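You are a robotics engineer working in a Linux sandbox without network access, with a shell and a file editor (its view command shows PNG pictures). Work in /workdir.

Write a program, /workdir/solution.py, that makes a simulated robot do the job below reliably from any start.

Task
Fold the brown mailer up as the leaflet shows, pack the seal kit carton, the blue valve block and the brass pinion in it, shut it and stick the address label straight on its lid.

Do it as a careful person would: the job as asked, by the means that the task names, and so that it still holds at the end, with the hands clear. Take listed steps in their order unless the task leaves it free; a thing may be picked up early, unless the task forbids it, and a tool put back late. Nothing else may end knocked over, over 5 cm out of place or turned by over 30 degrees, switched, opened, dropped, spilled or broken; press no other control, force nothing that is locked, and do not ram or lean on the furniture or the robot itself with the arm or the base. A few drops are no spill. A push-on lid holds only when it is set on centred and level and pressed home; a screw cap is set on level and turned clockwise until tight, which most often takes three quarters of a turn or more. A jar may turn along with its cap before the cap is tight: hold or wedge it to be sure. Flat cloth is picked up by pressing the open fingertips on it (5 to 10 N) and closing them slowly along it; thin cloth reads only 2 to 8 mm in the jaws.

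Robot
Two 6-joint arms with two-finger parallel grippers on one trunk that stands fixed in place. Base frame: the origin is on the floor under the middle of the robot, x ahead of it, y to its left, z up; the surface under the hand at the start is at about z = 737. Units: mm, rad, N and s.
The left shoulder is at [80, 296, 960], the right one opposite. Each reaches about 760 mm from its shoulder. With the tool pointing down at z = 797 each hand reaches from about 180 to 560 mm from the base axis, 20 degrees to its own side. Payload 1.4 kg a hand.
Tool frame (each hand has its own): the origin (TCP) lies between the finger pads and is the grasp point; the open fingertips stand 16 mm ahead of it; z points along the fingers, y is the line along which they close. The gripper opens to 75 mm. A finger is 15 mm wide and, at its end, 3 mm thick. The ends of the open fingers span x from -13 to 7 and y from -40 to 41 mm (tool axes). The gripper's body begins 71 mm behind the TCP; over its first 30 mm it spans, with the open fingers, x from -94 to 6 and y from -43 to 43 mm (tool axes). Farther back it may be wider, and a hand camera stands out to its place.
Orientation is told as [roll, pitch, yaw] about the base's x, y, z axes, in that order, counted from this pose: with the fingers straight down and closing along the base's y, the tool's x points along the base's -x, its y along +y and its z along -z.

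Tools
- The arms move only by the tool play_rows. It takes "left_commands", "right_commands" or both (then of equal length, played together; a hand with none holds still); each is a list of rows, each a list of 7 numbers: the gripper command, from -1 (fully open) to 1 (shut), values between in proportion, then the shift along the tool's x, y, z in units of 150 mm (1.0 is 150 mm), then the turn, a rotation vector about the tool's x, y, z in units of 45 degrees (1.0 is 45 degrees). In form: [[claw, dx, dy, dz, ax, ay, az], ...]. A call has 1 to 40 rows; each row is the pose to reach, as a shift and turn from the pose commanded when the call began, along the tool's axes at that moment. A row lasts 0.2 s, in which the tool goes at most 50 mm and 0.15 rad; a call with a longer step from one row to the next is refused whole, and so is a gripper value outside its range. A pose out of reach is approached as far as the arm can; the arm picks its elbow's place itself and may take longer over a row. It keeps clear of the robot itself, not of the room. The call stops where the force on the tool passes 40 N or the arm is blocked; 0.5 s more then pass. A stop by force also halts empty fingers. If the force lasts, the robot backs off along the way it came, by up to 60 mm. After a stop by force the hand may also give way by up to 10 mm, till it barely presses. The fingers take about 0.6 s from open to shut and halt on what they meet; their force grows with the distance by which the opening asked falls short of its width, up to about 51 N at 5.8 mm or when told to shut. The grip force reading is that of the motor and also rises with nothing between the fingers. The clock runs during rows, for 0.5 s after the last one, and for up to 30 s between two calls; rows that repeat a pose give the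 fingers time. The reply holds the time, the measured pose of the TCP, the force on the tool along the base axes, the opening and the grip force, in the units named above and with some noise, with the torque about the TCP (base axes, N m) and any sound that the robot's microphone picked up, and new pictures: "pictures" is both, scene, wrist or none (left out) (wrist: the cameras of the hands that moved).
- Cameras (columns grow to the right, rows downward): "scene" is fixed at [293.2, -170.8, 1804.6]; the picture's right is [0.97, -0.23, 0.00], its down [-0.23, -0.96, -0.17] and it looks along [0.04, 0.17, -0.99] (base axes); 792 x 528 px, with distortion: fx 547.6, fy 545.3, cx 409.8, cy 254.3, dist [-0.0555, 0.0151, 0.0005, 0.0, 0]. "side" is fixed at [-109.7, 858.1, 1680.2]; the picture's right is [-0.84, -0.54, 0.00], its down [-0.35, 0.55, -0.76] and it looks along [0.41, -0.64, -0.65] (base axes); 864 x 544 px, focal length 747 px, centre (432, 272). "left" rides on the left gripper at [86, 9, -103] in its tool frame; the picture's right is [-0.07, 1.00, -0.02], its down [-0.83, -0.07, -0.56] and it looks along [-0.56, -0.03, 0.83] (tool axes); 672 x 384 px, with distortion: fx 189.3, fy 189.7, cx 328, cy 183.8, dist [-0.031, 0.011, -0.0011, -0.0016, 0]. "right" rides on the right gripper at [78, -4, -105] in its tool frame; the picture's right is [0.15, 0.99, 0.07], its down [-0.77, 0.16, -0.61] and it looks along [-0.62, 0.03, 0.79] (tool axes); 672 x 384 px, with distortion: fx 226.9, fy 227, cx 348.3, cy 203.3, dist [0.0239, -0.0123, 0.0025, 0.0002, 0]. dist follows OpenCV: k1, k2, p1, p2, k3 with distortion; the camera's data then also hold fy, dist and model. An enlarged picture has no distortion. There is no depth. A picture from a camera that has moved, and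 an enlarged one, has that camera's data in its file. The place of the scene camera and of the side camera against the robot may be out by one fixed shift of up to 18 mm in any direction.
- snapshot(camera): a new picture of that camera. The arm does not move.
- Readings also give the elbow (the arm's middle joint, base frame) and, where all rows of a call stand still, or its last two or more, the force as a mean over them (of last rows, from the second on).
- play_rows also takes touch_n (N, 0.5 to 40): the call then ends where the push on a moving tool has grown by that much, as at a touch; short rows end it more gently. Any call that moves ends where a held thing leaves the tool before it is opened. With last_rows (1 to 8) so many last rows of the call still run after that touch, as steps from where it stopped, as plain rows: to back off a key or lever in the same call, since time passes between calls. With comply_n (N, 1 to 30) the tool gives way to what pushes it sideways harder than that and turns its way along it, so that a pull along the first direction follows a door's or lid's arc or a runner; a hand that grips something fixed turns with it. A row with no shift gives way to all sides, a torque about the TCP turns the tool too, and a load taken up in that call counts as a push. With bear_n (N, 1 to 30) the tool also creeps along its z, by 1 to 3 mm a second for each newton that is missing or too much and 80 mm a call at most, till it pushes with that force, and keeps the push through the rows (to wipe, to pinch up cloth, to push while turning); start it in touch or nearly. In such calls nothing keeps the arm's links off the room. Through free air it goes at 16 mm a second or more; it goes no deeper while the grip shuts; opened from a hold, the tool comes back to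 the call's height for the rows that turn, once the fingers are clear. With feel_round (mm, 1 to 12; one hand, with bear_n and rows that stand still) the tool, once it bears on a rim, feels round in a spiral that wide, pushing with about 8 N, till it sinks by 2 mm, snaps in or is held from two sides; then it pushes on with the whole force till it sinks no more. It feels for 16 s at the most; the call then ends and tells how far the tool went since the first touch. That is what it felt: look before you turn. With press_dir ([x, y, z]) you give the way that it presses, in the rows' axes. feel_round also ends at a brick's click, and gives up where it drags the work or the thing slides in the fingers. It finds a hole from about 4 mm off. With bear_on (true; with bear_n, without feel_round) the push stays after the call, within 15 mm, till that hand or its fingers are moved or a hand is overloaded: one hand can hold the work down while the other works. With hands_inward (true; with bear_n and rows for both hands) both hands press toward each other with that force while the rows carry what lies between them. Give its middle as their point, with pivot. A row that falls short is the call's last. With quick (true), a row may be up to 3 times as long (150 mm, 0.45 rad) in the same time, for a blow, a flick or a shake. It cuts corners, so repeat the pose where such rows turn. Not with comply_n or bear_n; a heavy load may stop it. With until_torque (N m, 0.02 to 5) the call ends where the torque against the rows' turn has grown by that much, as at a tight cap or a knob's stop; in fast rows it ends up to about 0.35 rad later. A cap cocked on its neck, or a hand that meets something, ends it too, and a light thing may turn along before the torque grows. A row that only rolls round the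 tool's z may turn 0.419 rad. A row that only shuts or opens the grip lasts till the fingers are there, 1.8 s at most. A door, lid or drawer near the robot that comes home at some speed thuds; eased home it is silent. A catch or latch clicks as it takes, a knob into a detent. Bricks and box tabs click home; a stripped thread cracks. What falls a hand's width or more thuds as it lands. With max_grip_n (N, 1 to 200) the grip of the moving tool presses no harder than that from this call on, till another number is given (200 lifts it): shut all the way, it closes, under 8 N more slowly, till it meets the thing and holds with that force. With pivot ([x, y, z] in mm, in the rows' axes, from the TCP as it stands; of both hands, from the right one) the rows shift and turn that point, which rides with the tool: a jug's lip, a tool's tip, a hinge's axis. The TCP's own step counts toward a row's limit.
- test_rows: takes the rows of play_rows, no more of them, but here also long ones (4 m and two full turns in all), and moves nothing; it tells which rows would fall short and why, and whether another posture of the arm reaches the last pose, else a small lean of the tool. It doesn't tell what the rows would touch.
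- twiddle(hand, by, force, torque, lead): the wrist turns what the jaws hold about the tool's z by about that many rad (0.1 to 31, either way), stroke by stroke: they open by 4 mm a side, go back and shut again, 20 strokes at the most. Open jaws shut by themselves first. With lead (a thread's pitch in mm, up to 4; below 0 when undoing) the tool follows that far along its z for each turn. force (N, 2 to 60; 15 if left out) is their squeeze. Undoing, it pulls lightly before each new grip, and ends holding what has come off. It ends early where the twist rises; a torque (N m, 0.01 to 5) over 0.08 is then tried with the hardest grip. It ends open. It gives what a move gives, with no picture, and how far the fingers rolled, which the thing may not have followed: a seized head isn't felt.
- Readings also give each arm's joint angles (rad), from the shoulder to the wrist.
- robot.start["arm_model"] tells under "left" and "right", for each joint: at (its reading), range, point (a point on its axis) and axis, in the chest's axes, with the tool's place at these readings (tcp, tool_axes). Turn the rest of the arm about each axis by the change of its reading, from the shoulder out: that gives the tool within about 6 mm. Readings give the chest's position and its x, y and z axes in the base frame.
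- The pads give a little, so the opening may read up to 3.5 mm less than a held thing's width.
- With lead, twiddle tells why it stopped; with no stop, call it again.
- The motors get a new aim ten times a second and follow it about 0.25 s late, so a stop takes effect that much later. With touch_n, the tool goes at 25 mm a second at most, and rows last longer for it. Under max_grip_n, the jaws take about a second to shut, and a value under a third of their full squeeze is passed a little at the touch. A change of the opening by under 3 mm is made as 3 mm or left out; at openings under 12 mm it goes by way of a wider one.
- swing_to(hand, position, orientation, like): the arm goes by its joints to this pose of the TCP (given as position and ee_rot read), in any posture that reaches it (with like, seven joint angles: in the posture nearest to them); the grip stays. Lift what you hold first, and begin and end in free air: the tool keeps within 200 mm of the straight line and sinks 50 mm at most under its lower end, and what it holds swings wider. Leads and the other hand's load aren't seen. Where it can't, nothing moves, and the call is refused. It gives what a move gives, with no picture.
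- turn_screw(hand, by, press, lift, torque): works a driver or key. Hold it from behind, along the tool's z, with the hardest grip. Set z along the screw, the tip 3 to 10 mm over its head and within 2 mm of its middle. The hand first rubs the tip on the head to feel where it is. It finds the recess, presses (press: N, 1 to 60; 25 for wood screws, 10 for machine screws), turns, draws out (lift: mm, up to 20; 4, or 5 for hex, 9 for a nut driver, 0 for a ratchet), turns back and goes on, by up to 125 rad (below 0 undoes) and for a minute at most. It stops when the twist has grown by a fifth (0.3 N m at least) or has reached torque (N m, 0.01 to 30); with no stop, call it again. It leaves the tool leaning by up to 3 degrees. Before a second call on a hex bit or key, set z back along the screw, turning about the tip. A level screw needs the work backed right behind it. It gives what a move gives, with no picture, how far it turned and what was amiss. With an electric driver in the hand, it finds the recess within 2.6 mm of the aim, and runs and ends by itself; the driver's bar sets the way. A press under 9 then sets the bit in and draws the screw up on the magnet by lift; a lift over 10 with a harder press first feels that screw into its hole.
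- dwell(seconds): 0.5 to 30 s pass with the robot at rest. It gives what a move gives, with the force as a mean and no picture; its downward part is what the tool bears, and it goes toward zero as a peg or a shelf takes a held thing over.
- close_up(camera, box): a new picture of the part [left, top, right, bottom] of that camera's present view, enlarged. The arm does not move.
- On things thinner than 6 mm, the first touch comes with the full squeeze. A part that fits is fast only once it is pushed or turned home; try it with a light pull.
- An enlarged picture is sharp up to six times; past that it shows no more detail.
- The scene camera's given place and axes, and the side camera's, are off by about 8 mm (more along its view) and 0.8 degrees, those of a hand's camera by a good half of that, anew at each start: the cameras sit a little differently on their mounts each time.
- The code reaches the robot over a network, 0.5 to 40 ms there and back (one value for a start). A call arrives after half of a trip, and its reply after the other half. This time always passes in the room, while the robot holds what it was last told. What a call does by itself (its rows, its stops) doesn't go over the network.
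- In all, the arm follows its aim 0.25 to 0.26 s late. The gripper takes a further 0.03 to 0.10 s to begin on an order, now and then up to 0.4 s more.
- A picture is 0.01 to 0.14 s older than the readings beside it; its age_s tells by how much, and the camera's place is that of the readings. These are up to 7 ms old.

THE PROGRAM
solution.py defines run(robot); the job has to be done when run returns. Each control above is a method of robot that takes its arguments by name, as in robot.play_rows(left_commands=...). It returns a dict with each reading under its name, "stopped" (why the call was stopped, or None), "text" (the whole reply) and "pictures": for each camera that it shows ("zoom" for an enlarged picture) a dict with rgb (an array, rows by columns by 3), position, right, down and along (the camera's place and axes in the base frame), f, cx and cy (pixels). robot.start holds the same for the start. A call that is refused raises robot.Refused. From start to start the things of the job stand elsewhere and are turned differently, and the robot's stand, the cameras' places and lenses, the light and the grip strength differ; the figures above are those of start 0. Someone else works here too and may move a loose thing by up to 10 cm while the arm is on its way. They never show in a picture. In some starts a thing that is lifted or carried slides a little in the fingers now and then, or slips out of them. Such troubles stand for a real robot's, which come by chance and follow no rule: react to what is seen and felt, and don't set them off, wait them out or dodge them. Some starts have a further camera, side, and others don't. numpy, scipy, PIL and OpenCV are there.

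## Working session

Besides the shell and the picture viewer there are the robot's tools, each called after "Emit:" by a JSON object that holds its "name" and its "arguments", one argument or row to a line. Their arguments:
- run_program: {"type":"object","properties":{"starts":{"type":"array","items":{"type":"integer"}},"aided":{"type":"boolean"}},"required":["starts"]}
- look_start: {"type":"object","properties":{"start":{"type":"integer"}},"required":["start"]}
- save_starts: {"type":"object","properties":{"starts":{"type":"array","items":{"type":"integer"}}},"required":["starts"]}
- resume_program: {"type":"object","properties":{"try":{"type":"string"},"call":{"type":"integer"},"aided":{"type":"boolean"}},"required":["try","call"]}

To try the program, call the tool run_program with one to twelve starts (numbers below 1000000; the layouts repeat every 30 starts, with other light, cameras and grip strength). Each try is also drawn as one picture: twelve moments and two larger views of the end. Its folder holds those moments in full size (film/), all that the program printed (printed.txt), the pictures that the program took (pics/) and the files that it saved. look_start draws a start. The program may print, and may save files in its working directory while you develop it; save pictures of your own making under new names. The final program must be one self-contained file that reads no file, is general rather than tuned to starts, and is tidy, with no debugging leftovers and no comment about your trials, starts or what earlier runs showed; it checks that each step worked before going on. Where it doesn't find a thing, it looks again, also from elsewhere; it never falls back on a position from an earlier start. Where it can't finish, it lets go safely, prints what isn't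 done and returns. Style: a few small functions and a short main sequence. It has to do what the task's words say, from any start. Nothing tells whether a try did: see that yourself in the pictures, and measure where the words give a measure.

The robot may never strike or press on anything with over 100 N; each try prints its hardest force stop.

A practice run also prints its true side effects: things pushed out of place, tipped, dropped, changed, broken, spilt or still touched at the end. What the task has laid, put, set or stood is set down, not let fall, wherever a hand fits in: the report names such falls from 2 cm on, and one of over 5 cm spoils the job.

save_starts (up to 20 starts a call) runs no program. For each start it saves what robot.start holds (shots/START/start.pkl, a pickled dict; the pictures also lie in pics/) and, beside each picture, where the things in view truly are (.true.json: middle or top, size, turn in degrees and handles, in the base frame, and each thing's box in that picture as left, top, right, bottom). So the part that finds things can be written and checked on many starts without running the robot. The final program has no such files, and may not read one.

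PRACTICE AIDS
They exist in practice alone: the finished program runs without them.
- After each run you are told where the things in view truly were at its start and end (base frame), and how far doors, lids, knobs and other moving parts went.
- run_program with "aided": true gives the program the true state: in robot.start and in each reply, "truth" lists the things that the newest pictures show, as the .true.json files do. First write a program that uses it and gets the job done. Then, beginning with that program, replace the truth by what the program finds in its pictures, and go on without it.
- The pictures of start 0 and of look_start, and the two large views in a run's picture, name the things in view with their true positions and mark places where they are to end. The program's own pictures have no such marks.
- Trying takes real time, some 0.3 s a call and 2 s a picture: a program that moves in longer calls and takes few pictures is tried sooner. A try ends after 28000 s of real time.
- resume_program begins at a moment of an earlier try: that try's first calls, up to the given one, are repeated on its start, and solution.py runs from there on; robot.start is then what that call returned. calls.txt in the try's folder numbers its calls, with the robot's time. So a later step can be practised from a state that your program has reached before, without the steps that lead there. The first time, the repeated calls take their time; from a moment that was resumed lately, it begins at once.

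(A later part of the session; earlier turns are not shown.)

```bash
cd /workdir && cat src/fold.py src/pack.py
```

```text
# ---------------------------------------------------------------- folding

# Where and how a wall is pinched, and how far apart the fingers may then be.
FRONT_WALL = vec(-72, 60, 46), attitude((0.1, -0.45, -1), Y), (0.8, 5)
SIDE_WALL = vec(28, 105, 22), leaning(39, 0), (6, 13)


def finger(R, gap, side):
    """From the middle between the fingertips to the one on this side."""
    return R[:, 1] * np.sign(R[:, 1] @ side) * gap / 2


def hold_down(bench, hand, x, y, R=attitude((0, -0.6, -1), Y), gap=60):
    p = vec(x, y, 3)
    bench.reach(hand, p + 95 * Z, R)
    bench.work(hand, to(p + 20 * Z, R, gap), to(p - 2 * Z, speed=60), to(p, force=-18 * Z))
    state(bench, 'hold')  #DEV


def hold_wall(bench, hand, wall, force=0):
    p, R, widths = wall
    bench.reach(hand, (p - 60 * R[:, 2]) * LEVEL + 128 * Z, R)
    bench.work(hand, to(gap=40), to(p, speed=80), to(gap=0, wait=0.6), to(force=-force * Z))
    state(bench, 'wall')  #DEV
    bench.pinches(hand, *widths, "a wall")


def leave(bench, hand, *waypoints):
    """Takes a hand out of the scene camera's way along these waypoints, or else as best it can."""
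    try:
        bench.work(hand, *waypoints, to(*BESIDE))
    except Failed as e:  #DEV
        log('NOTE leave', e); bench.withdraw(hand); bench.park(hand)  #DEV
    except Failed:
        bench.withdraw(hand)
        bench.park(hand)


def let_go(bench, hand, gap=None):
    p, back = bench.where(hand), -hand.R[:, 2] @ bench.box.R * (1, hand.sign, 1)
    leave(bench, hand, to(p), to(gap=gap, wait=0.4), to(p + 50 * back + 50 * Z))


def lift_edge(bench, hand, crease, out, length, R, angle, gap=70, stiff=True):
    """Presses one finger's pad against the cut edge of a flap that lies flat and carries it up round its crease.
    A stiff flap can be felt on the finger then."""
    pivot = crease - finger(R, gap, out)
    beside = pivot + (length + 8) * out
    bench.reach(hand, beside + 45 * Z, R)
    for down in 3, 5, 2:
        bench.work(hand, to(beside + 45 * Z, R, gap), to(beside - 3 * Z, speed=60), to(force=-5 * Z))
        level = (bench.where(hand) - beside) * Z
        bench.work(hand, to(pivot + length * out + level, force=-7 * out - down * Z, speed=30))
        state(bench, 'edge')  #DEV
        radius = np.clip((bench.where(hand) - pivot) @ out, length - 12, length)
        bench.work(hand, *(to(pivot + radius * toward(out, Z, a), force=-(7 if stiff else 5) * toward(out, Z, a - 20), speed=80)
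                           for a in np.arange(angle, 5, -12)[::-1]))
        state(bench, 'lift')  #DEV
        if bench.meets(hand) or not stiff:
            break


def ear_grip(end, wall, ear, slant, along=44, out=38):
    """The pose for pinching an ear at the front (-1) or back (1) end, with its wall and itself folded that far."""
    up, inward = toward(end * X, Z, wall), toward(Z, -end * X, wall)
    way = toward(Y, inward, ear)
    return vec(66.5 * end, 105, 1.5) + along * up + out * way, attitude(-toward(way, up, slant), -end * up)


def raise_front(bench, side):
    hand = getattr(bench, side)
    hold_down(bench, bench.other(hand), -25, 55)
    lift_edge(bench, hand, vec(-95, 105, 0), Y, 61.6, leaning(0, 6), 42)
    bench.work(hand, to(bench.where(hand)), to((-100, 165, 50)))
    state(bench, 'rel')  #DEV
    R = ear_grip(-1, 0, 38, 4)[1]
    bench.work(hand, to((-110, 185, 38), R, 24), to((-110, 152, 15), speed=60), to(*ear_grip(-1, 0, 36, 4), speed=40), to(gap=0, wait=0.6))
    state(bench, 'pinch')  #DEV
    bench.pinches(hand, 0.8, 5, "the front ear")
    bench.work(hand, *(to(*ear_grip(-1, a, 43, 4)) for a in (10, 20, 30)), to(wait=1))
    state(bench, 'up')  #DEV
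    bench.work(hand, to(*ear_grip(-1, 16, 38, 4)), to(gap=24, wait=0.4), to(*ear_grip(-1, 16, 38, 4, out=85)))
    R = attitude((0, -0.3, -1), -X)
    bench.work(hand, to((-110, 155, 60), R, 0), to((-112, 156, 3), speed=80), to(force=-4 * Z, wait=2))
    state(bench, 'flat')  #DEV
    leave(bench, hand, to((-110, 156, 90)))
    let_go(bench, bench.other(hand))
    bench.box.folded(14, "front")


def bend_front(bench, side, y):
    hand, crease, R = getattr(bench, side), vec(-66.5, y, 0), attitude((0.1, -0.2, -1), Y)
    hold_down(bench, bench.other(hand), 25, 37 - y, attitude((0, -0.8, -1), -X), 0)
    lift_edge(bench, hand, crease, -X, 69, R, 60, gap=50)
    R, pivot = attitude((0.12, -0.6, -1), Y), crease - finger(R, 20, -X) + 8 * Y
    bench.other(hand).push = -13 * Z
    for a, f in (80, 4), (95, 6), (110, 6.5), (125, 6), (140, 5), (152, 4), (156, 9), (158, 14):
        bench.work(hand, to(pivot + 53 * toward(-X, Z, a) + 3 * Z, R, 20, force=f * toward(Z, X, a), speed=20))
        state(bench, a)  #DEV
    bench.work(hand, to(wait=3))
    state(bench, 'over')  #DEV
    leave(bench, hand, *(to(pivot + 58 * toward(-X, Z, a)) for a in (130, 105, 80)), to(pivot + (-10, 0, 130)))
    let_go(bench, bench.other(hand))
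    bench.box.folded(81, "front")


def fold_front_ear(bench, side):
    """One finger swings the ear in and squeezes it toward the wall, which the other finger backs."""
    hand = getattr(bench, side)
    R, hinge, other = FRONT_WALL[1], vec(-72, 105, 46), bench.other(hand)
    hold_wall(bench, other, FRONT_WALL, 15)

    def straddle(angle, behind):
        inner = 38 * toward(Y, X, angle) - 3 * toward(X, -Y, angle)
        return to(hinge + (inner[0] - behind) / 2 * X + inner[1] * Y, R, max(inner[0] + behind, 0), speed=60)

    bench.reach(hand, hinge + (-26, 40, 80), R)
    bench.work(hand, to(gap=0), to(hinge + (-26, 40, 0), speed=70))
    for a, b in (20, 14), (50, 14), (75, 14), (95, 14), (120, 10), (145, 4), (160, 2):
        bench.work(hand, straddle(a, b))
        state(bench, a)  #DEV
    leave(bench, hand, to(wait=2), straddle(130, 8), straddle(100, 12), straddle(75, 12), to(hinge + (12, 15, 80)))
    let_go(bench, other, 30)
    bench.box.folded(85, side + " front ear")


def fold_back_ear(bench, side):
    hand, crease, R = getattr(bench, side), vec(90, 105, 0), leaning(4, 11)
    hold_down(bench, bench.other(hand), 30, 55)
    lift_edge(bench, hand, crease, Y, 61.6, leaning(1, 6), 60)
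    for a in (85, 110, 130, 148, 160):
        bench.work(hand, to(crease - finger(R, 16, Y) + 46 * toward(Y, Z, a) + 3 * Z, R, gap=16, force=1.5 * toward(Z, -Y, a), speed=70))
        state(bench, a)  #DEV
    leave(bench, hand, to(wait=2), *(to(crease - finger(R, 16, Y) + 48 * toward(Y, Z, a)) for a in (135, 110, 80)), to(crease + 130 * Z))
    let_go(bench, bench.other(hand))
    bench.box.folded(85, side + " back ear")


def raise_back(bench, ahead):
    """The hands swing the back wall up by its ears, one after the other; the right one keeps hold.
    While both have hold and the lid is off the table, they slide the mailer ahead by so many mm."""
    for hand, first, last, slant in (bench.left, 0, 46, -5), (bench.right, 46, 91, 45):
        p, R = ear_grip(1, first, 88, slant, 38, 38)
        bench.reach(hand, p + 50 * Z, attitude((0.2, 0, -1), -X))
        bench.work(hand, to(p + 45 * Z, R, 36), to(p, speed=80), to(gap=0, wait=0.6), to(force=-6 * Z))
        state(bench, 'pinch')  #DEV
        bench.pinches(hand, 0.8, 5, "the back ear")
        if first:
            bench.box.pose[:3] = bench.box(ahead * X)
            bench.move({each: [to(), to(each.p + ahead * bench.box.R[:, 0], speed=60), to(force=-6 * Z)] for each in bench.hands})
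            state(bench, 'ahead')  #DEV
            let_go(bench, bench.left, 30)
        bench.work(hand, *(to(*ear_grip(1, wall, 88, slant, 38, 38), force=-6 * Z) for wall in np.linspace(first, last, 5)))
        state(bench, last)  #DEV
    bench.box.folded(88, "back")


def tip_box(bench, hand, degrees):
    """The hand that holds one side rocks the box on that side's lower edge, which raises the other side."""
    edge, turn = bench.box(0, 110 * hand.sign, 0), spin(-hand.sign * degrees * bench.box.R[:, 0])
    bench.go(hand, to(edge + turn @ (hand.p - edge), turn @ hand.R, force=hand.push * Z))
    state(bench, 'tip')  #DEV


def roll_side(bench, hand):
    """The outer finger brings the flap up and over the ears; then it backs the wall while the inner one rolls it in."""
    def astride(inner, outer):
        (y, z), (wide, rise) = np.add(inner, outer) / 2, np.subtract(outer, inner)
        return to((25, y, z), leaning(36, np.degrees(np.arctan2(-rise, wide))), np.hypot(wide, rise), -2.5 * Z, 60)

    foot, ridge, R = vec(0, 108.3, 0), vec(10, 104, 74), leaning(32, 17)
    tip_box(bench, bench.other(hand), 6)
    lift_edge(bench, hand, foot, Y, 150, leaning(3, 18), 32, 50, stiff=False)
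    tip_box(bench, bench.other(hand), -6)
    bench.work(hand, *(to(foot + r * toward(Y, Z, a) - finger(R, 50, Y), R) for r, a in ((130, 38), (127, 52), (124, 70), (124, 86))),
               *(to(ridge + 46 * toward(Y, Z, a) - finger(R, gap, Y), R, gap, 2.5 * toward(Z, -Y, a), 60)
                 for a, gap in ((110, 50), (135, 50), (160, 50), (175, 50), (175, 0))))
    state(bench, 'level')  #DEV
    tips = [((75, 103), (76, 103)), ((78, 105), (152, 96)), ((75, 102), (138, 62)), ((58, 94), (106, 62)),
            ((52, 74), (106, 58)), ((56, 52), (108, 48)), ((68, 36), (110, 36)), ((83, 22), (111, 22))]
    bench.work(hand, *(astride(*pair) for pair in tips))
    state(bench, 'in')  #DEV
    bench.work(hand, to((28, 105, 32), leaning(39, 0), 0, wait=0.6))
    state(bench, 'sq')  #DEV


def press_tabs(bench, hand):
    """Leans the palm on the ridge of the rolled wall, which the fingers keep shut, till both tabs click."""
    p = vec(28, 105, 20)
    bench.heard, hand.contact = "", vec(8, 0, -82)
    for force in 22, 28, 31, 33:
        bench.work(hand, to(gap=14), to(p, gap=0, wait=0.6), to(p, force=-force * Z, speed=30, wait=0.6), max_grip_n=5)
        state(bench, force)  #DEV
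        bench.work(hand, to(p), max_grip_n=200)
        if bench.clicks() > 1:
            break
        bench.work(hand, to(p + 12 * Z, wait=0.6))
    hand.contact = 0 * X
    bench.expect(bench.clicks(), "the tabs have not clicked home")


def finish_side(bench, hand):
    for _ in range(3):
        roll_side(bench, hand)
        if bench.holds(hand, 6, 13):
            break
        let_go(bench, hand, 30)
    bench.pinches(hand, 6, 13, "the rolled wall")
    press_tabs(bench, hand)
    for each in bench.other(hand), hand:
        let_go(bench, each, 30)
    bench.box.folded(90, *(f"{hand.side} {panel}" for panel in ("outer", "top", "inner", "front ear", "back ear")))
    bench.box.folded(88, "front")
    bench.box.folded(0.1, "lid")


def first_side(bench, ahead):
    raise_back(bench, ahead)
    finish_side(bench, bench.left)


def second_side(bench):
    hold_wall(bench, bench.left, SIDE_WALL, 10)
    finish_side(bench, bench.right)


def shift(bench, route):
    """Slides the mailer along by a wall that stands."""
    wall, hands = (SIDE_WALL, [bench.left]) if bench.box.fold["left outer"] else (FRONT_WALL, bench.hands)
    paths = {hand: [Mailer(*pose).placed(hand.sign, *to(*wall[:2], 0, speed=80)) for pose in (bench.box.pose, *route)] for hand in hands}
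    hand = max(hands, key=lambda hand: hand.room_along(paths[hand], bench.blocks))
    hold_wall(bench, hand, wall)
    bench.box.pose[:] = route[-1]
    bench.go(hand, *paths[hand])
    bench.settle(hand)
    state(bench, 'shift')  #DEV
    let_go(bench, hand, 30)


# ---------------------------------------------------------------- the parts

# Width between the jaws, grip force, and the y and heading of the part's place in the box.
PARTS = {"carton": (46, 8, -44, 0), "block": (32, 25, 49, 0), "pinion": (35, 25, 6, -80)}
LEAN = 30


def best_grip(bench, name, leans, blocks, onward=()):
    """The hand's axes for taking a part and going on along some waypoints, and the room that they leave it."""
    place, heading = bench.parts[name]
    turns = range(0, 360, 30 if name == "pinion" else 180)
    grips = [spin((heading + turn) * Z) @ leaning(lean, 0) for lean in leans for turn in turns]
    return bench.easiest(bench.left, grips, lambda R: [to(bench.above(bench.left, place + 70 * Z), R, 75), to(place + 70 * Z), to(place), *onward], 25, bench.blocks + blocks)


def way_in(box, name):
    """Low waypoints from a part's place to the box's left side."""
    return [to(box(30, 330, 30)), to(box(0, 250, 30), box.R @ spin(PARTS[name][3] * Z) @ leaning(LEAN, 0))]


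def packing_grip(bench, name, box):
    return best_grip(bench, name, [LEAN], upright(box), way_in(box, name))


def upright(box):
    """The blocks that the tray and its raised lid take."""
    return [(box(0, 0, 0), box.pose[3], (70, 110, 76)), (box(106, 0, 0), box.pose[3], (40, 160, 275))]


def holds(bench, name):
    return abs(bench.left.width - PARTS[name][0]) < 9


def pick(bench, name, R):
    """Looks at a part from close by and, if it still lies as it did, takes it. Tells whether the hand has it."""
    hand, (place, heading), (width, force, *_) = bench.left, bench.parts[name], PARTS[name]
    bench.travel(hand, place + 70 * Z, R)
    bench.go(hand, to(gap=75))
    view = bench.view(hand)
    score, *seen = spot(view, PATTERNS[name], place, 40, 40)
    spotted(bench, name, score, *seen, -1); keep(bench, view)  #DEV
    bench.parts[name] = now, turn = seen if score > 0.17 else seek(bench, name)
    turn = 0 if name == "pinion" else (turn - heading + 90) % 180 - 90
    if score <= 0.17 or np.linalg.norm(now - place) > 15 or abs(turn) > 12:
        return False
    bench.go(hand, to(now + 30 * Z, spin(turn * Z) @ R, width + 24), to(now + 2 * Z, speed=60))
    bench.go(hand, to(gap=0, wait=1), max_grip_n=force)
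    state(bench, 'grip')  #DEV
    if holds(bench, name):
        bench.go(hand, to(now + 30 * Z, speed=80))
    if not holds(bench, name):
        release(bench)
    return hand.gap == 0


def release(bench):
    hand = bench.left
    state(bench, 'down')  #DEV
    bench.go(hand, to(gap=min(hand.width + 9, 75), wait=1), to(hand.p + 25 * Z, speed=60))
    bench.go(hand, to(hand.p + 85 * Z), max_grip_n=200)


def distance_to(points, places):
    return cKDTree(np.vstack(points)[:, :2]).query(places[..., :2])[0]


def clearance(bench, places):
    """How far places are from wherever the mailer will come; it may pass more closely than it may lie."""
    lying, passing, pose = [], [], bench.box.pose
    for need in bench.plan.values():
        *between, last = (Mailer(*p)(need.outline) for p in need.route(bench, pose))
        lying, passing, pose = lying + [last], passing + between, need.place
    return np.minimum(distance_to(lying, places), distance_to(passing, places) + 30)


def draw_near(bench, name, blocks):
    """Presses a fingertip on a part that is beyond the hand's grasp, and draws it in."""
    hand, top = bench.left, bench.parts[name][0] + 16 * Z
    out, mailer = unit((top - shoulder(1)) * LEVEL), bench.box(next(iter(bench.plan.values())).outline)
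    others = [mailer] + [place for other, (place, _) in bench.parts.items() if other != name]
    ways = [(top - np.linspace(40, far, 4)[:, None] * (spin(a * Z) @ out), abs(a) / 8 - far / 10)
            for a in range(-70, 71, 10) for far in (80, 110, 140)]
    end = max(ways, key=lambda way: distance_to(others, way[0]).clip(0, 75) @ (1, 1, 1, 3) / 6 - way[1])[0][-1]
    choices = [attitude(toward(-Z, out, lean), np.cross(Z, out)) for lean in range(20, 66, 5)]
    R = bench.easiest(hand, choices, lambda R: [to(top + 30 * Z, R, 0), to(top), to(end)], 8, bench.blocks + blocks)[0]
    bench.travel(hand, top + 70 * Z - 60 * out, R)
    bench.go(hand, to(top + 25 * Z, gap=0), to(top - 2 * Z, speed=50), to(force=-3 * Z))
    state(bench, 'press'); shot(bench, 'far', bench.box.local(top), 150)  #DEV
    bench.go(hand, to(end - 2 * Z, force=-3 * Z, speed=60))
    state(bench, 'drawn')  #DEV
    bench.withdraw(hand)


def free_place(bench, name, blocks):
    """Where the part in the hand can be put out of the way and within easy reach, and the hand's axes there."""
    hand, places = bench.left, ground(vec(380, 420, bench.box.pose[2]), 440, 640, 10).reshape(-1, 3)
    others = [place for other, (place, _) in bench.parts.items() if other != name] + [shoulder(1)]
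    turns = np.degrees(np.arctan2(*(places - shoulder(1)).T[1::-1]) - np.arctan2(-hand.R[0, 1], hand.R[1, 1]))
    R = np.array([spin(turn * Z) @ hand.R for turn in turns])
    free = np.min([clearance(bench, places), bench.inland(places) + 15, distance_to(others, places) - 5,
                   *(8 * room(bench.blocks + blocks, 1, places + up * Z, R, 75) for up in (0, 110))], axis=0)
    best = (free.clip(None, 85) - np.linalg.norm((places - (420, 400, 0)) * LEVEL, axis=1) / 8).argmax()
    log('aside', name, places[best], free[best].round())  #DEV
    return places[best], R[best]


def set_aside(bench, name, blocks):
    """Moves a part to a free place within easy reach."""
    R, spare = best_grip(bench, name, (LEAN, 15, 0, 40, -12), blocks)
    if spare < 4:
        draw_near(bench, name, blocks)
    elif pick(bench, name, R):
        place, R = free_place(bench, name, blocks)
        bench.go(bench.left, to(place + 30 * Z, R), to(place + Z, speed=60))
        release(bench)
    bench.parts[name] = seek(bench, name)


def clear_parts(bench):
    """Sees to it that the parts lie out of the mailer's way, and can be picked up once it stands."""
    for _ in range(12):
        free = clearance(bench, np.array([place for place, _ in bench.parts.values()]))
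        amiss = [name for name, spare in zip(bench.parts, free)
                 if spare < 68 or packing_grip(bench, name, Mailer(*bench.plan["pack the " + name].place))[1] < 6]
        if not amiss:
            break
        set_aside(bench, min(amiss, key=lambda name: np.linalg.norm(bench.parts[name][0] - shoulder(1))), [])


def fetch(bench, name):
    """Picks a part up and brings it beside the box."""
    for _ in range(8):
        R, spare = packing_grip(bench, name, bench.box)
        if spare < 1:
            set_aside(bench, name, upright(bench.box))
        elif pick(bench, name, R):
            bench.go(bench.left, *way_in(bench.box, name))
            if holds(bench, name):
                return
            release(bench)
            bench.parts[name] = seek(bench, name)
    raise Failed(f"the {name} could not be picked up")


def lies_outside(bench, name):
    with suppress(Failed):
        return outside(seek(bench, name)[:1], *upright(bench.box)[0]) > 0


def stow(bench, name):
    hand, (_, _, y, heading) = bench.left, PARTS[name]
    bench.work(hand, to((0, 180, 100), spin(heading * Z) @ leaning(LEAN, 0)), to((0, y, 100)), to((0, y, 35), speed=100))
    short = bench.settle(hand) @ bench.box.R * LEVEL
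    bench.work(hand, to(short + (0, y, 3), speed=50))
    arrived = holds(bench, name)
    release(bench)
    leave(bench, hand, to((0, 170, 125)))
    bench.expect(arrived or not lies_outside(bench, name), f"the {name} slipped out of the fingers")
    bench.parts.pop(name, None)
```

```bash
cd /workdir && cat src/shut.py src/label.py
```

```text
# ---------------------------------------------------------------- shutting

HINGE, TUCK_GRIP = vec(67.5, 0, 74.5), vec(0, 62, 150)
SIDEWAYS, AWAY = attitude((0, -1, -0.75), Z), attitude((0.3, -1, -0.75), Z - X)


def on_lid(angle, p, R=SIDEWAYS, gap=None, force=0 * X, speed=70, wait=0):
    """A waypoint that is given from the hinge of the upright lid, and tips with the lid by `angle`."""
    turn = spin(-angle * Y)
    return to(HINGE + turn @ p, turn @ R, gap, force, speed, wait)


def hold_tuck(bench, hand):
    p = TUCK_GRIP
    bench.reach(hand, *on_lid(0, p + (0, 90, 60), AWAY)[:2])
    bench.work(hand, to(gap=50), on_lid(0, p + (0, 30, 20), AWAY), on_lid(0, p, spin(-8 * Y) @ SIDEWAYS), on_lid(10, p, gap=0, wait=0.6),
               to(force=-10 * Z))
    state(bench, 'hold')  #DEV


def fold_wing(bench, hand):
    """Swings a wing right round onto the lid, and keeps the two pinched together."""
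    def straddle(angle, radius, behind, force):
        ahead, y, _ = radius * toward(Y, X, angle) - 3 * toward(X, -Y, angle)
        return on_lid(10, vec((behind - ahead) / 2, 97 + y, 88), SIDEWAYS, max(ahead + behind, 0), force * toward(-X, -Y, angle))

    bench.reach(hand, *on_lid(10, vec(20, 220, 130), AWAY)[:2])
    bench.work(hand, to(gap=0), on_lid(10, vec(20, 147, 88)))
    for step in (20, 48, 14, 2.5), (50, 48, 14, 3), (75, 48, 14, 3), (95, 46, 14, 3), (120, 44, 10, 2), (145, 42, 4, 1), (165, 38, 2, 0):
        bench.work(hand, straddle(*step))
        state(bench, step[0])  #DEV
    bench.work(hand, on_lid(10, vec(-2, 61, 88), gap=0, wait=0.6), to(force=-10 * Z))
    state(bench, 'pinch'); shot(bench, 'wing', (30, 0, 130))  #DEV


def crease_tuck(bench):
    """The left hand, which has the tuck flap, bends it while the right one holds the lid."""
    for angle in 25, 50, 76, 76, 55, 35:
        turn = spin(-angle * Y)
        bench.work(bench.left, on_lid(10, 129 * Z + turn @ (TUCK_GRIP - 129 * Z), turn @ SIDEWAYS))
        state(bench, angle)  #DEV
        if angle == 88: shot(bench, 'crease', (30, 0, 160))  #DEV


def leave_lid(bench, hand):
    p = bench.where(hand)
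    bench.work(hand, to(p), to(gap=18, wait=0.4), to(p + (0, 55, 10), speed=50), to((30, 230, 200), AWAY))
    state(bench, 'left')  #DEV


def tuck_in(bench):
    """The right hand bends the tuck flap round while the left one holds the lid; together they bring it in behind the front wall."""
    holder, hand = bench.left, bench.right

    def pushing(lid, tuck, force):
        along, normal = toward(Z, -X, lid + tuck), toward(-X, -Z, lid + tuck)
        R = attitude((np.interp(lid + tuck, (90, 170), (0.1, 0.6)), -0.6, -1), Y)
        return to(HINGE + 129 * toward(Z, -X, lid) + 52 * along - 3 * normal - 24 * Y, R, 0, force * normal, 70)

    def both(lid, tuck, force):
        push = pushing(lid, tuck, force)
        hold = on_lid(lid - 4, vec(-2, 61, 88), force=-push[3] * X - np.interp(lid, (20, 50), (8, 2)) * Z)
        bench.move({hand: [bench.box.placed(hand.sign, *push)], holder: [bench.box.placed(holder.sign, *hold)]})
        state(bench, (lid, tuck))  #DEV

    p, R = pushing(24, 10, 0)[:2]
    bench.work(holder, on_lid(28, vec(-2, 61, 88), force=-6 * Z))
    bench.reach(hand, p + (0, 120, 20), R)
    bench.work(hand, pushing(24, 10, 0))
    for tuck, force in (25, 0), (40, 1), (55, 2.5), (70, 4), (85, 5), (100, 6), (112, 6):
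        both(32, tuck, force)
    shot(bench, 'tuck', (0, 0, 140))  #DEV
    bench.expect(np.linalg.norm(hand.p - hand.at) < 25 and bench.meets(hand), "the finger has slipped off the tuck flap")
    for lid in 44, 54, 60, 66:
        both(lid, 112, 5)
    shot(bench, 'in', (0, 0, 110))  #DEV
    both(66, 85, 0)


def press_shut(bench):
    """The right hand takes the lid over from the left one and presses it home."""
    def top(lid):
        return HINGE + 108 * toward(Z, -X, lid) + 2 * Z

    hand = bench.right
    bench.work(hand, to(top(62) + (-55, 0, 20)), to(top(62) + (-20, 0, 40), attitude((0.2, -0.5, -1), Y)), to(top(62) + 15 * Z), to(top(70), force=-5 * Z, speed=50))
    state(bench, 'top')  #DEV
    bench.go(bench.left, to(gap=12,wait=.4), to(R=spin(6 * bench.box.R[:, 1]) @ bench.left.R))
    for step in (-6, 61, 14), (-8, 80, 20), (-10, 100, 24), (-10, 140, 26):
        bench.work(bench.left, on_lid(66, vec(*step[:2], 88), spin((10+step[1]/10)*Y) @ SIDEWAYS, gap=step[2], speed=40))
        state(bench, step)  #DEV
    bench.work(bench.left, to((30, 230, 200), AWAY))
    shot(bench, 'left', (0, 0, 80))  #DEV
    for lid, force in (70, 3), (78, 4), (86, 5), (90, 8), (90, 15), (90, 22):
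        bench.work(hand, to(top(lid), force=-force * Z, speed=40))
        state(bench, (lid, force))  #DEV
    shot(bench, 'pressed', (0, 0, 80))  #DEV
    bench.work(hand, to(bench.where(hand)), to(bench.where(hand) + 20 * Z), to((0, 200, 170), wait=2))
    shot(bench, 'shut', (0, 0, 80))  #DEV


def shut_lid(bench):
    hold_tuck(bench, bench.left)
    fold_wing(bench, bench.right)
    crease_tuck(bench)
    leave_lid(bench, bench.left)
    fold_wing(bench, bench.left)
    leave_lid(bench, bench.right)
    tuck_in(bench)
    press_shut(bench)
    bench.box.folded(90, "front", "back", "lid", "tuck", "left wing", "right wing")


# ---------------------------------------------------------------- the label

def peeling(label, pitch, side):
    """The near finger bends the overhanging end of the label up against the far one; then the hand peels it off."""
    way = toward(X, Y, label.pose[3])
    R, wide = attitude(toward(way, -Z, pitch), side * np.cross(Z, way)), min(20 / np.cos(np.radians(pitch)), 70)

    def lifting(angle, reach, gap, wait=0):
        return to(label.pose[:3] - 14 * way + reach * toward(-way, Z, angle) + 14 * R[:, 2] + finger(R, gap, way), R, gap, speed=15, wait=wait)

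    start, shut = lifting(0, 46, wide), lifting(40, 34, 0, 1)
    off = shut[0] + 78 * (way + toward(-way, Z, pitch))
    return [to(start[0] - 20 * R[:, 2] + 65 * Z, R, wide), to(start[0] - 20 * R[:, 2], speed=70, wait=0.4), start,
            lifting(0, 32, wide), lifting(18, 31, wide), lifting(36, 31, wide, 0.4), shut,
            to(off, speed=22), to(off - 25 * R[:, 2] + 25 * Z, speed=30)]


def label_grip(bench, sides):
    """The pitch of the hand that takes the label, and the side that its camera is on."""
    grips = [(pitch, side) for side in sides for pitch in (45, 50, 55, 40, 60, 65, 35, 70, 75, 80)]
    return bench.easiest(bench.right, grips, lambda grip: peeling(bench.label, *grip), 10, BODY)[0]


def on_feeder(view, label):
    """The label is lighter than the table, and the bare feeder darker."""
    face = ground(10 * X, 60, 50, 3) @ spin(label.pose[3] * Z).T + label.pose[:3]
    table = table_colour(view, ground(label.pose[:3] - 75 * Z, 400, 400, 10))
    log('  feeder', np.nanmedian(sample(view.light, view.pixels(face))) / table.mean())  #DEV
    return np.nanmedian(sample(view.light, view.pixels(face))) > 0.85 * table.mean()


def peel_label(bench):
    find_label(bench)
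    bench.expect(on_feeder(bench.overview(), bench.label), "there is no label on the feeder")
    hand, path = bench.right, peeling(bench.label, *label_grip(bench, [bench.label.camera_side]))
    log('grip', label_grip(bench, [bench.label.camera_side]))  #DEV
    bench.travel(hand, *path[0][:2])
    bench.go(hand, *path[:3])
    short = bench.settle(hand)
    state(bench, 'start')  #DEV
    bench.go(hand, *((p + short, *rest) for p, *rest in path[3:]))
    state(bench, 'peeled'); keep(bench, bench.view(hand))  #DEV
    bench.expect(not on_feeder(bench.view(hand), bench.label), "the label has stayed on the feeder")


def stick_label(bench):
    hand, presser, far = bench.right, bench.left, vec(46, 0, 75)
    R = attitude(toward(X, -Z, 30), Y * bench.label.camera_side * hand.sign)
    bench.reach(hand, far + (-60, 0, 90), R)
    bench.work(hand, to(far + 81 * toward(-X, Z, 47) + 8 * Z, speed=50))
    short = bench.settle(hand) @ bench.box.R * (1, hand.sign, 1)
    state(bench, 'over')  #DEV
    for a, r in (47, 81), (30, 81), (15, 80), (4, 79):
        bench.work(hand, to(far + short + r * toward(-X, Z, a), speed=30))
        state(bench, a)  #DEV
    R = attitude((0, -0.6, -1), Y)
    bench.reach(presser, vec(25, 60, 170), R)
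    bench.work(presser, to((25, 0, 95), gap=0), to((25, 0, 75), force=-6 * Z, speed=40))
    state(bench, 'press')  #DEV
    bench.go(hand, to(hand.p + finger(hand.R, 16, Z), gap=16, wait=0.6))
    state(bench, 'open')  #DEV
    for _ in range(3):
        bench.go(hand, to(hand.p - 15 * bench.box.R[:, 0], speed=20))
        state(bench, 'out')  #DEV
    bench.go(hand, to(hand.p + 40 * Z))
    bench.park(hand)
    let_go(bench, presser)


def rub_label(bench):
    hand = bench.left
    bench.reach(hand, vec(43, 10, 128), attitude((0, -0.6, -1), Y))
    for x in 43, 27, 11, -5, -21, -37:
        bench.work(hand, to((x, 0, 84), gap=0), to((x, 0, 74), force=-6 * Z, speed=40, wait=0.2), to((x, 0, 80)))
    leave(bench, hand, to((0, 50, 130)))


def check_label(bench):
    """Measures the pale patch on the lid."""
    bench.park()
    view, grid = bench.locate(), ground(75 * Z, 124, 170, 1)
    brown = sample(view.brown, view.pixels(bench.box(grid)))
    pale = ndimage.binary_opening(brown < np.percentile(brown, 85) - 0.25, iterations=3)
    middle, size, turn = cv2.minAreaRect(grid[pale][:, :2].astype("f"))
    log('  pale', np.round(middle, 1), np.round(size), round((turn + 45) % 90 - 45, 1))  #DEV
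    bench.expect(np.allclose(sorted(size), (64, 96), atol=10), "the whole label is not to be seen on the lid")
    bench.expect(abs((turn + 45) % 90 - 45) < 6 and np.hypot(*middle) < 15, "the label is not straight and in the middle")
```

Emit:
{"name": "run_program", "arguments": {
  "starts": [61,62,66,67,68,69,70,76,81,14,15,17],
  "aided": true
}}

```text
start 61: the program ran to its end; ended at 818 s after 516 calls; force stops 0; side effects: none; picture: runs/075_start61/film.png
truly, at the start (base frame, mm): brown mailer middle [401.0, -76.0, 737.0], turned -76.0 degrees; seal kit carton middle [638.0, 225.0, 744.0], turned 157.0 degrees; brown mailer inside top [405.0, -75.0, 739.0], turned -76.0 degrees; blue valve block middle [576.0, 176.0, 744.0], turned -9.0 degrees; brass pinion middle [431.0, 216.0, 744.0], turned -165.0 degrees; address label middle [404.0, -449.0, 811.0], turned -86.0 degrees; brown mailer right front ear middle [335.0, -231.0, 737.0], turned to -0.0 degrees (shut 90.0, open 0.0); brown mailer right outer wall middle [436.0, -217.0, 737.0], turned to -0.0 degrees (shut 90.0, open 0.0); brown mailer right wall top middle [445.0, -255.0, 737.0], turned to 0.0 degrees (shut 90.0, open 0.0); brown mailer right inner wall middle [455.0, -294.0, 737.0], turned to 0.0 degrees (shut 90.0, open 0.0); brown mailer front wall middle [302.0, -100.0, 737.0], turned to 0.0 degrees (shut 90.0, open 0.0); brown mailer right back ear middle [532.0, -183.0, 737.0], turned to 0.0 degrees (shut 90.0, open 0.0); label feeder middle [439.0, -447.0, 773.0], turned -86.0 degrees; brown mailer back wall middle [502.0, -51.0, 737.0], turned to -0.0 degrees (shut 90.0, open 0.0); brown mailer right lid wing middle [630.0, -148.0, 737.0], turned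 to 0.0 degrees (shut 90.0, open 0.0); brown mailer left front ear middle [270.0, 31.0, 737.0], turned to -0.0 degrees (shut 90.0, open 0.0)
truly, at the end (base frame, mm): brown mailer middle [451.0, -1.0, 737.0], turned -76.0 degrees; seal kit carton middle [465.0, -44.0, 747.0], turned -167.0 degrees; brown mailer inside top [455.0, 0.0, 739.0], turned -76.0 degrees; blue valve block middle [439.0, 47.0, 747.0], turned 14.0 degrees; brass pinion middle [446.0, 3.0, 747.0], turned 134.0 degrees; address label middle [449.0, -6.0, 810.0], turned -76.0 degrees
truly, parts that move: brown mailer right front ear turns from 90 (shut) to 0 (open) degrees: -0 at the start, -33.1 to 158.5 on the way, 89.6 at the end; brown mailer right outer wall turns from 90 (shut) to 0 (open) degrees: -0 at the start, -5.7 to 90.2 on the way, 89.7 at the end; brown mailer right wall top turns from 90 (shut) to 0 (open) degrees: 0 at the start, -1.1 to 99.1 on the way, 82.5 at the end; brown mailer right inner wall turns from 90 (shut) to 0 (open) degrees: 0 at the start, -0.6 to 108.3 on the way, 96.9 at the end; brown mailer front wall turns from 90 (shut) to 0 (open) degrees: 0 at the start, 0 to 148.5 on the way, 89.3 at the end; brown mailer right back ear turns from 90 (shut) to 0 (open) degrees: 0 at the start, 0 to 155.2 on the way, 89.6 at the end; brown mailer back wall turns from 90 (shut) to 0 (open) degrees: -0 at the start, -0.1 to 91.1 on the way, 91 at the end; brown mailer right lid wing turns from 90 (shut) to 0 (open) degrees: 0 at the start, 0 to 172 on the way, 103.1 at the end

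start 62: the program ran to its end; ended at 787 s after 498 calls; force stops 0; side effects: none; picture: runs/075_start62/film.png
truly, at the start (base frame, mm): brown mailer middle [339.0, 9.0, 745.0], turned -102.0 degrees; seal kit carton middle [327.0, 343.0, 751.0], turned 134.0 degrees; brown mailer inside top [343.0, 8.0, 746.0], turned -102.0 degrees; blue valve block middle [507.0, 270.0, 752.0], turned -164.0 degrees; brass pinion middle [207.0, 251.0, 752.0], turned 103.0 degrees; address label middle [368.0, -452.0, 818.0], turned -61.0 degrees; brown mailer right front ear middle [212.0, -103.0, 745.0], turned to -0.0 degrees (shut 90.0, open 0.0); brown mailer right outer wall middle [310.0, -133.0, 745.0], turned to -0.0 degrees (shut 90.0, open 0.0); brown mailer front wall middle [238.0, 30.0, 745.0], turned to 0.0 degrees (shut 90.0, open 0.0); brown mailer right wall top middle [302.0, -172.0, 745.0], turned to 0.0 degrees (shut 90.0, open 0.0); brown mailer right inner wall middle [294.0, -210.0, 745.0], turned to 0.0 degrees (shut 90.0, open 0.0); brown mailer right back ear middle [411.0, -143.0, 745.0], turned to 0.0 degrees (shut 90.0, open 0.0); brown mailer back wall middle [440.0, -11.0, 745.0], turned to -0.0 degrees (shut 90.0, open 0.0); brown mailer left front ear middle [266.0, 162.0, 745.0], turned to -0.0 degrees (shut 90.0, open 0.0); brown mailer left outer wall middle [368.0, 151.0, 745.0], turned to 0.0 degrees (shut 90.0, open 0.0); brown mailer right lid wing middle [515.0, -154.0, 745.0], turned to 0.0 degrees (shut 90.0, open 0.0)
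truly, at the end (base frame, mm): brown mailer middle [429.0, 43.0, 745.0], turned -74.0 degrees; seal kit carton middle [442.0, 2.0, 754.0], turned -164.0 degrees; brown mailer inside top [433.0, 44.0, 746.0], turned -74.0 degrees; blue valve block middle [414.0, 93.0, 755.0], turned -165.0 degrees; brass pinion middle [420.0, 51.0, 755.0], turned 100.0 degrees; address label middle [428.0, 36.0, 817.0], turned -74.0 degrees
truly, parts that move: brown mailer right front ear turns from 90 (shut) to 0 (open) degrees: -0 at the start, -40.8 to 163.3 on the way, 89.6 at the end; brown mailer right outer wall turns from 90 (shut) to 0 (open) degrees: -0 at the start, -6.6 to 90.2 on the way, 89.6 at the end; brown mailer front wall turns from 90 (shut) to 0 (open) degrees: 0 at the start, 0 to 150 on the way, 89.3 at the end; brown mailer right wall top turns from 90 (shut) to 0 (open) degrees: 0 at the start, -1.5 to 99.2 on the way, 89.6 at the end; brown mailer right inner wall turns from 90 (shut) to 0 (open) degrees: 0 at the start, -0.9 to 106.4 on the way, 89.9 at the end; brown mailer right back ear turns from 90 (shut) to 0 (open) degrees: 0 at the start, 0 to 155.6 on the way, 89.6 at the end; brown mailer back wall turns from 90 (shut) to 0 (open) degrees: -0 at the start, -0 to 91.1 on the way, 91 at the end; brown mailer left front ear turns from 90 (shut) to 0 (open) degrees: -0 at the start, -40.8 to 158.4 on the way, 89.6 at the end

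start 66: the program ran to its end; ended at 757 s after 492 calls; force stops 0; side effects: none; picture: runs/075_start66/film.png
truly, at the start (base frame, mm): brown mailer middle [317.0, 80.0, 739.0], turned -114.0 degrees; seal kit carton middle [450.0, 458.0, 746.0], turned 51.0 degrees; brown mailer inside top [321.0, 78.0, 741.0], turned -114.0 degrees; blue valve block middle [573.0, 240.0, 746.0], turned 172.0 degrees; brass pinion middle [368.0, 377.0, 746.0], turned -91.0 degrees; address label middle [246.0, -403.0, 813.0], turned -108.0 degrees; brown mailer right outer wall middle [258.0, -52.0, 739.0], turned to -0.0 degrees (shut 90.0, open 0.0); brown mailer right wall top middle [241.0, -89.0, 739.0], turned to 0.0 degrees (shut 90.0, open 0.0); brown mailer right front ear middle [169.0, -1.0, 739.0], turned to -0.0 degrees (shut 90.0, open 0.0); brown mailer right back ear middle [354.0, -85.0, 739.0], turned to 0.0 degrees (shut 90.0, open 0.0); brown mailer right inner wall middle [225.0, -124.0, 739.0], turned to 0.0 degrees (shut 90.0, open 0.0); brown mailer front wall middle [224.0, 122.0, 739.0], turned to 0.0 degrees (shut 90.0, open 0.0); brown mailer back wall middle [411.0, 37.0, 739.0], turned to -0.0 degrees (shut 90.0, open 0.0); brown mailer left front ear middle [280.0, 245.0, 739.0], turned to -0.0 degrees (shut 90.0, open 0.0); brown mailer left outer wall middle [377.0, 212.0, 739.0], turned to 0.0 degrees (shut 90.0, open 0.0); brown mailer left wall top middle [393.0, 248.0, 739.0], turned to 0.0 degrees (shut 90.0, open 0.0)
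truly, at the end (base frame, mm): brown mailer middle [426.0, 45.0, 739.0], turned -70.0 degrees; seal kit carton middle [439.0, 5.0, 749.0], turned 19.0 degrees; brown mailer inside top [429.0, 46.0, 741.0], turned -70.0 degrees; blue valve block middle [409.0, 96.0, 749.0], turned -161.0 degrees; brass pinion middle [415.0, 52.0, 749.0], turned -126.0 degrees; address label middle [246.0, -403.0, 813.0], turned -108.0 degrees; label feeder middle [280.0, -414.0, 775.0], turned -108.0 degrees; brown mailer right front ear middle [427.0, -67.0, 775.0], turned to 89.6 degrees (shut 90.0, open 0.0); brown mailer right wall top middle [462.0, -54.0, 813.0], turned to 80.4 degrees (shut 90.0, open 0.0); brown mailer right outer wall middle [463.0, -57.0, 776.0], turned to 89.7 degrees (shut 90.0, open 0.0); brown mailer right inner wall middle [460.0, -50.0, 777.0], turned to 98.9 degrees (shut 90.0, open 0.0); brown mailer right lid wing middle [457.0, -40.0, 783.0], turned to 103.1 degrees (shut 90.0, open 0.0); brown mailer front wall middle [363.0, 22.0, 776.0], turned to 89.3 degrees (shut 90.0, open 0.0); brown mailer tuck flap middle [366.0, 23.0, 775.0], turned to 88.6 degrees (shut 90.0, open 0.0); brown mailer right back ear middle [495.0, -42.0, 774.0], turned to 89.6 degrees (shut 90.0, open 0.0)
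truly, parts that move: brown mailer right outer wall turns from 90 (shut) to 0 (open) degrees: -0 at the start, -6.9 to 90.3 on the way, 89.7 at the end; brown mailer right wall top turns from 90 (shut) to 0 (open) degrees: 0 at the start, -1.6 to 99.4 on the way, 80.4 at the end; brown mailer right front ear turns from 90 (shut) to 0 (open) degrees: -0 at the start, -47.3 to 159 on the way, 89.6 at the end; brown mailer right back ear turns from 90 (shut) to 0 (open) degrees: 0 at the start, 0 to 154.2 on the way, 89.6 at the end; brown mailer right inner wall turns from 90 (shut) to 0 (open) degrees: 0 at the start, -1.1 to 103.3 on the way, 98.9 at the end; brown mailer front wall turns from 90 (shut) to 0 (open) degrees: 0 at the start, 0 to 151.7 on the way, 89.3 at the end; brown mailer back wall turns from 90 (shut) to 0 (open) degrees: -0 at the start, -0 to 91.1 on the way, 91 at the end; brown mailer left front ear turns from 90 (shut) to 0 (open) degrees: -0 at the start, -47.3 to 158.6 on the way, 89.6 at the end

start 67: the program ran to its end; ended at 623 s after 370 calls; force stops 1, the hardest at 40 N; side effects: sp box right side is still touched; sp box right inner is still touched; picture: runs/075_start67/film.png
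truly, at the start (base frame, mm): brown mailer middle [370.0, -35.0, 734.0], turned -100.0 degrees; seal kit carton middle [682.0, 190.0, 741.0], turned -86.0 degrees; brown mailer inside top [374.0, -36.0, 736.0], turned -100.0 degrees; blue valve block middle [361.0, 331.0, 740.0], turned 4.0 degrees; brass pinion middle [291.0, 307.0, 741.0], turned 102.0 degrees; address label middle [365.0, -475.0, 808.0], turned -114.0 degrees; brown mailer front wall middle [269.0, -18.0, 734.0], turned to 0.0 degrees (shut 90.0, open 0.0); brown mailer right outer wall middle [345.0, -178.0, 734.0], turned to -0.0 degrees (shut 90.0, open 0.0); brown mailer right front ear middle [246.0, -151.0, 734.0], turned to -0.0 degrees (shut 90.0, open 0.0); brown mailer right wall top middle [338.0, -217.0, 734.0], turned to 0.0 degrees (shut 90.0, open 0.0); brown mailer back wall middle [471.0, -53.0, 734.0], turned to -0.0 degrees (shut 90.0, open 0.0); brown mailer right back ear middle [447.0, -186.0, 734.0], turned to 0.0 degrees (shut 90.0, open 0.0); brown mailer right inner wall middle [331.0, -256.0, 734.0], turned to 0.0 degrees (shut 90.0, open 0.0); brown mailer left front ear middle [293.0, 115.0, 734.0], turned to -0.0 degrees (shut 90.0, open 0.0); brown mailer left outer wall middle [395.0, 107.0, 734.0], turned to 0.0 degrees (shut 90.0, open 0.0); brown mailer left wall top middle [402.0, 147.0, 734.0], turned to 0.0 degrees (shut 90.0, open 0.0)
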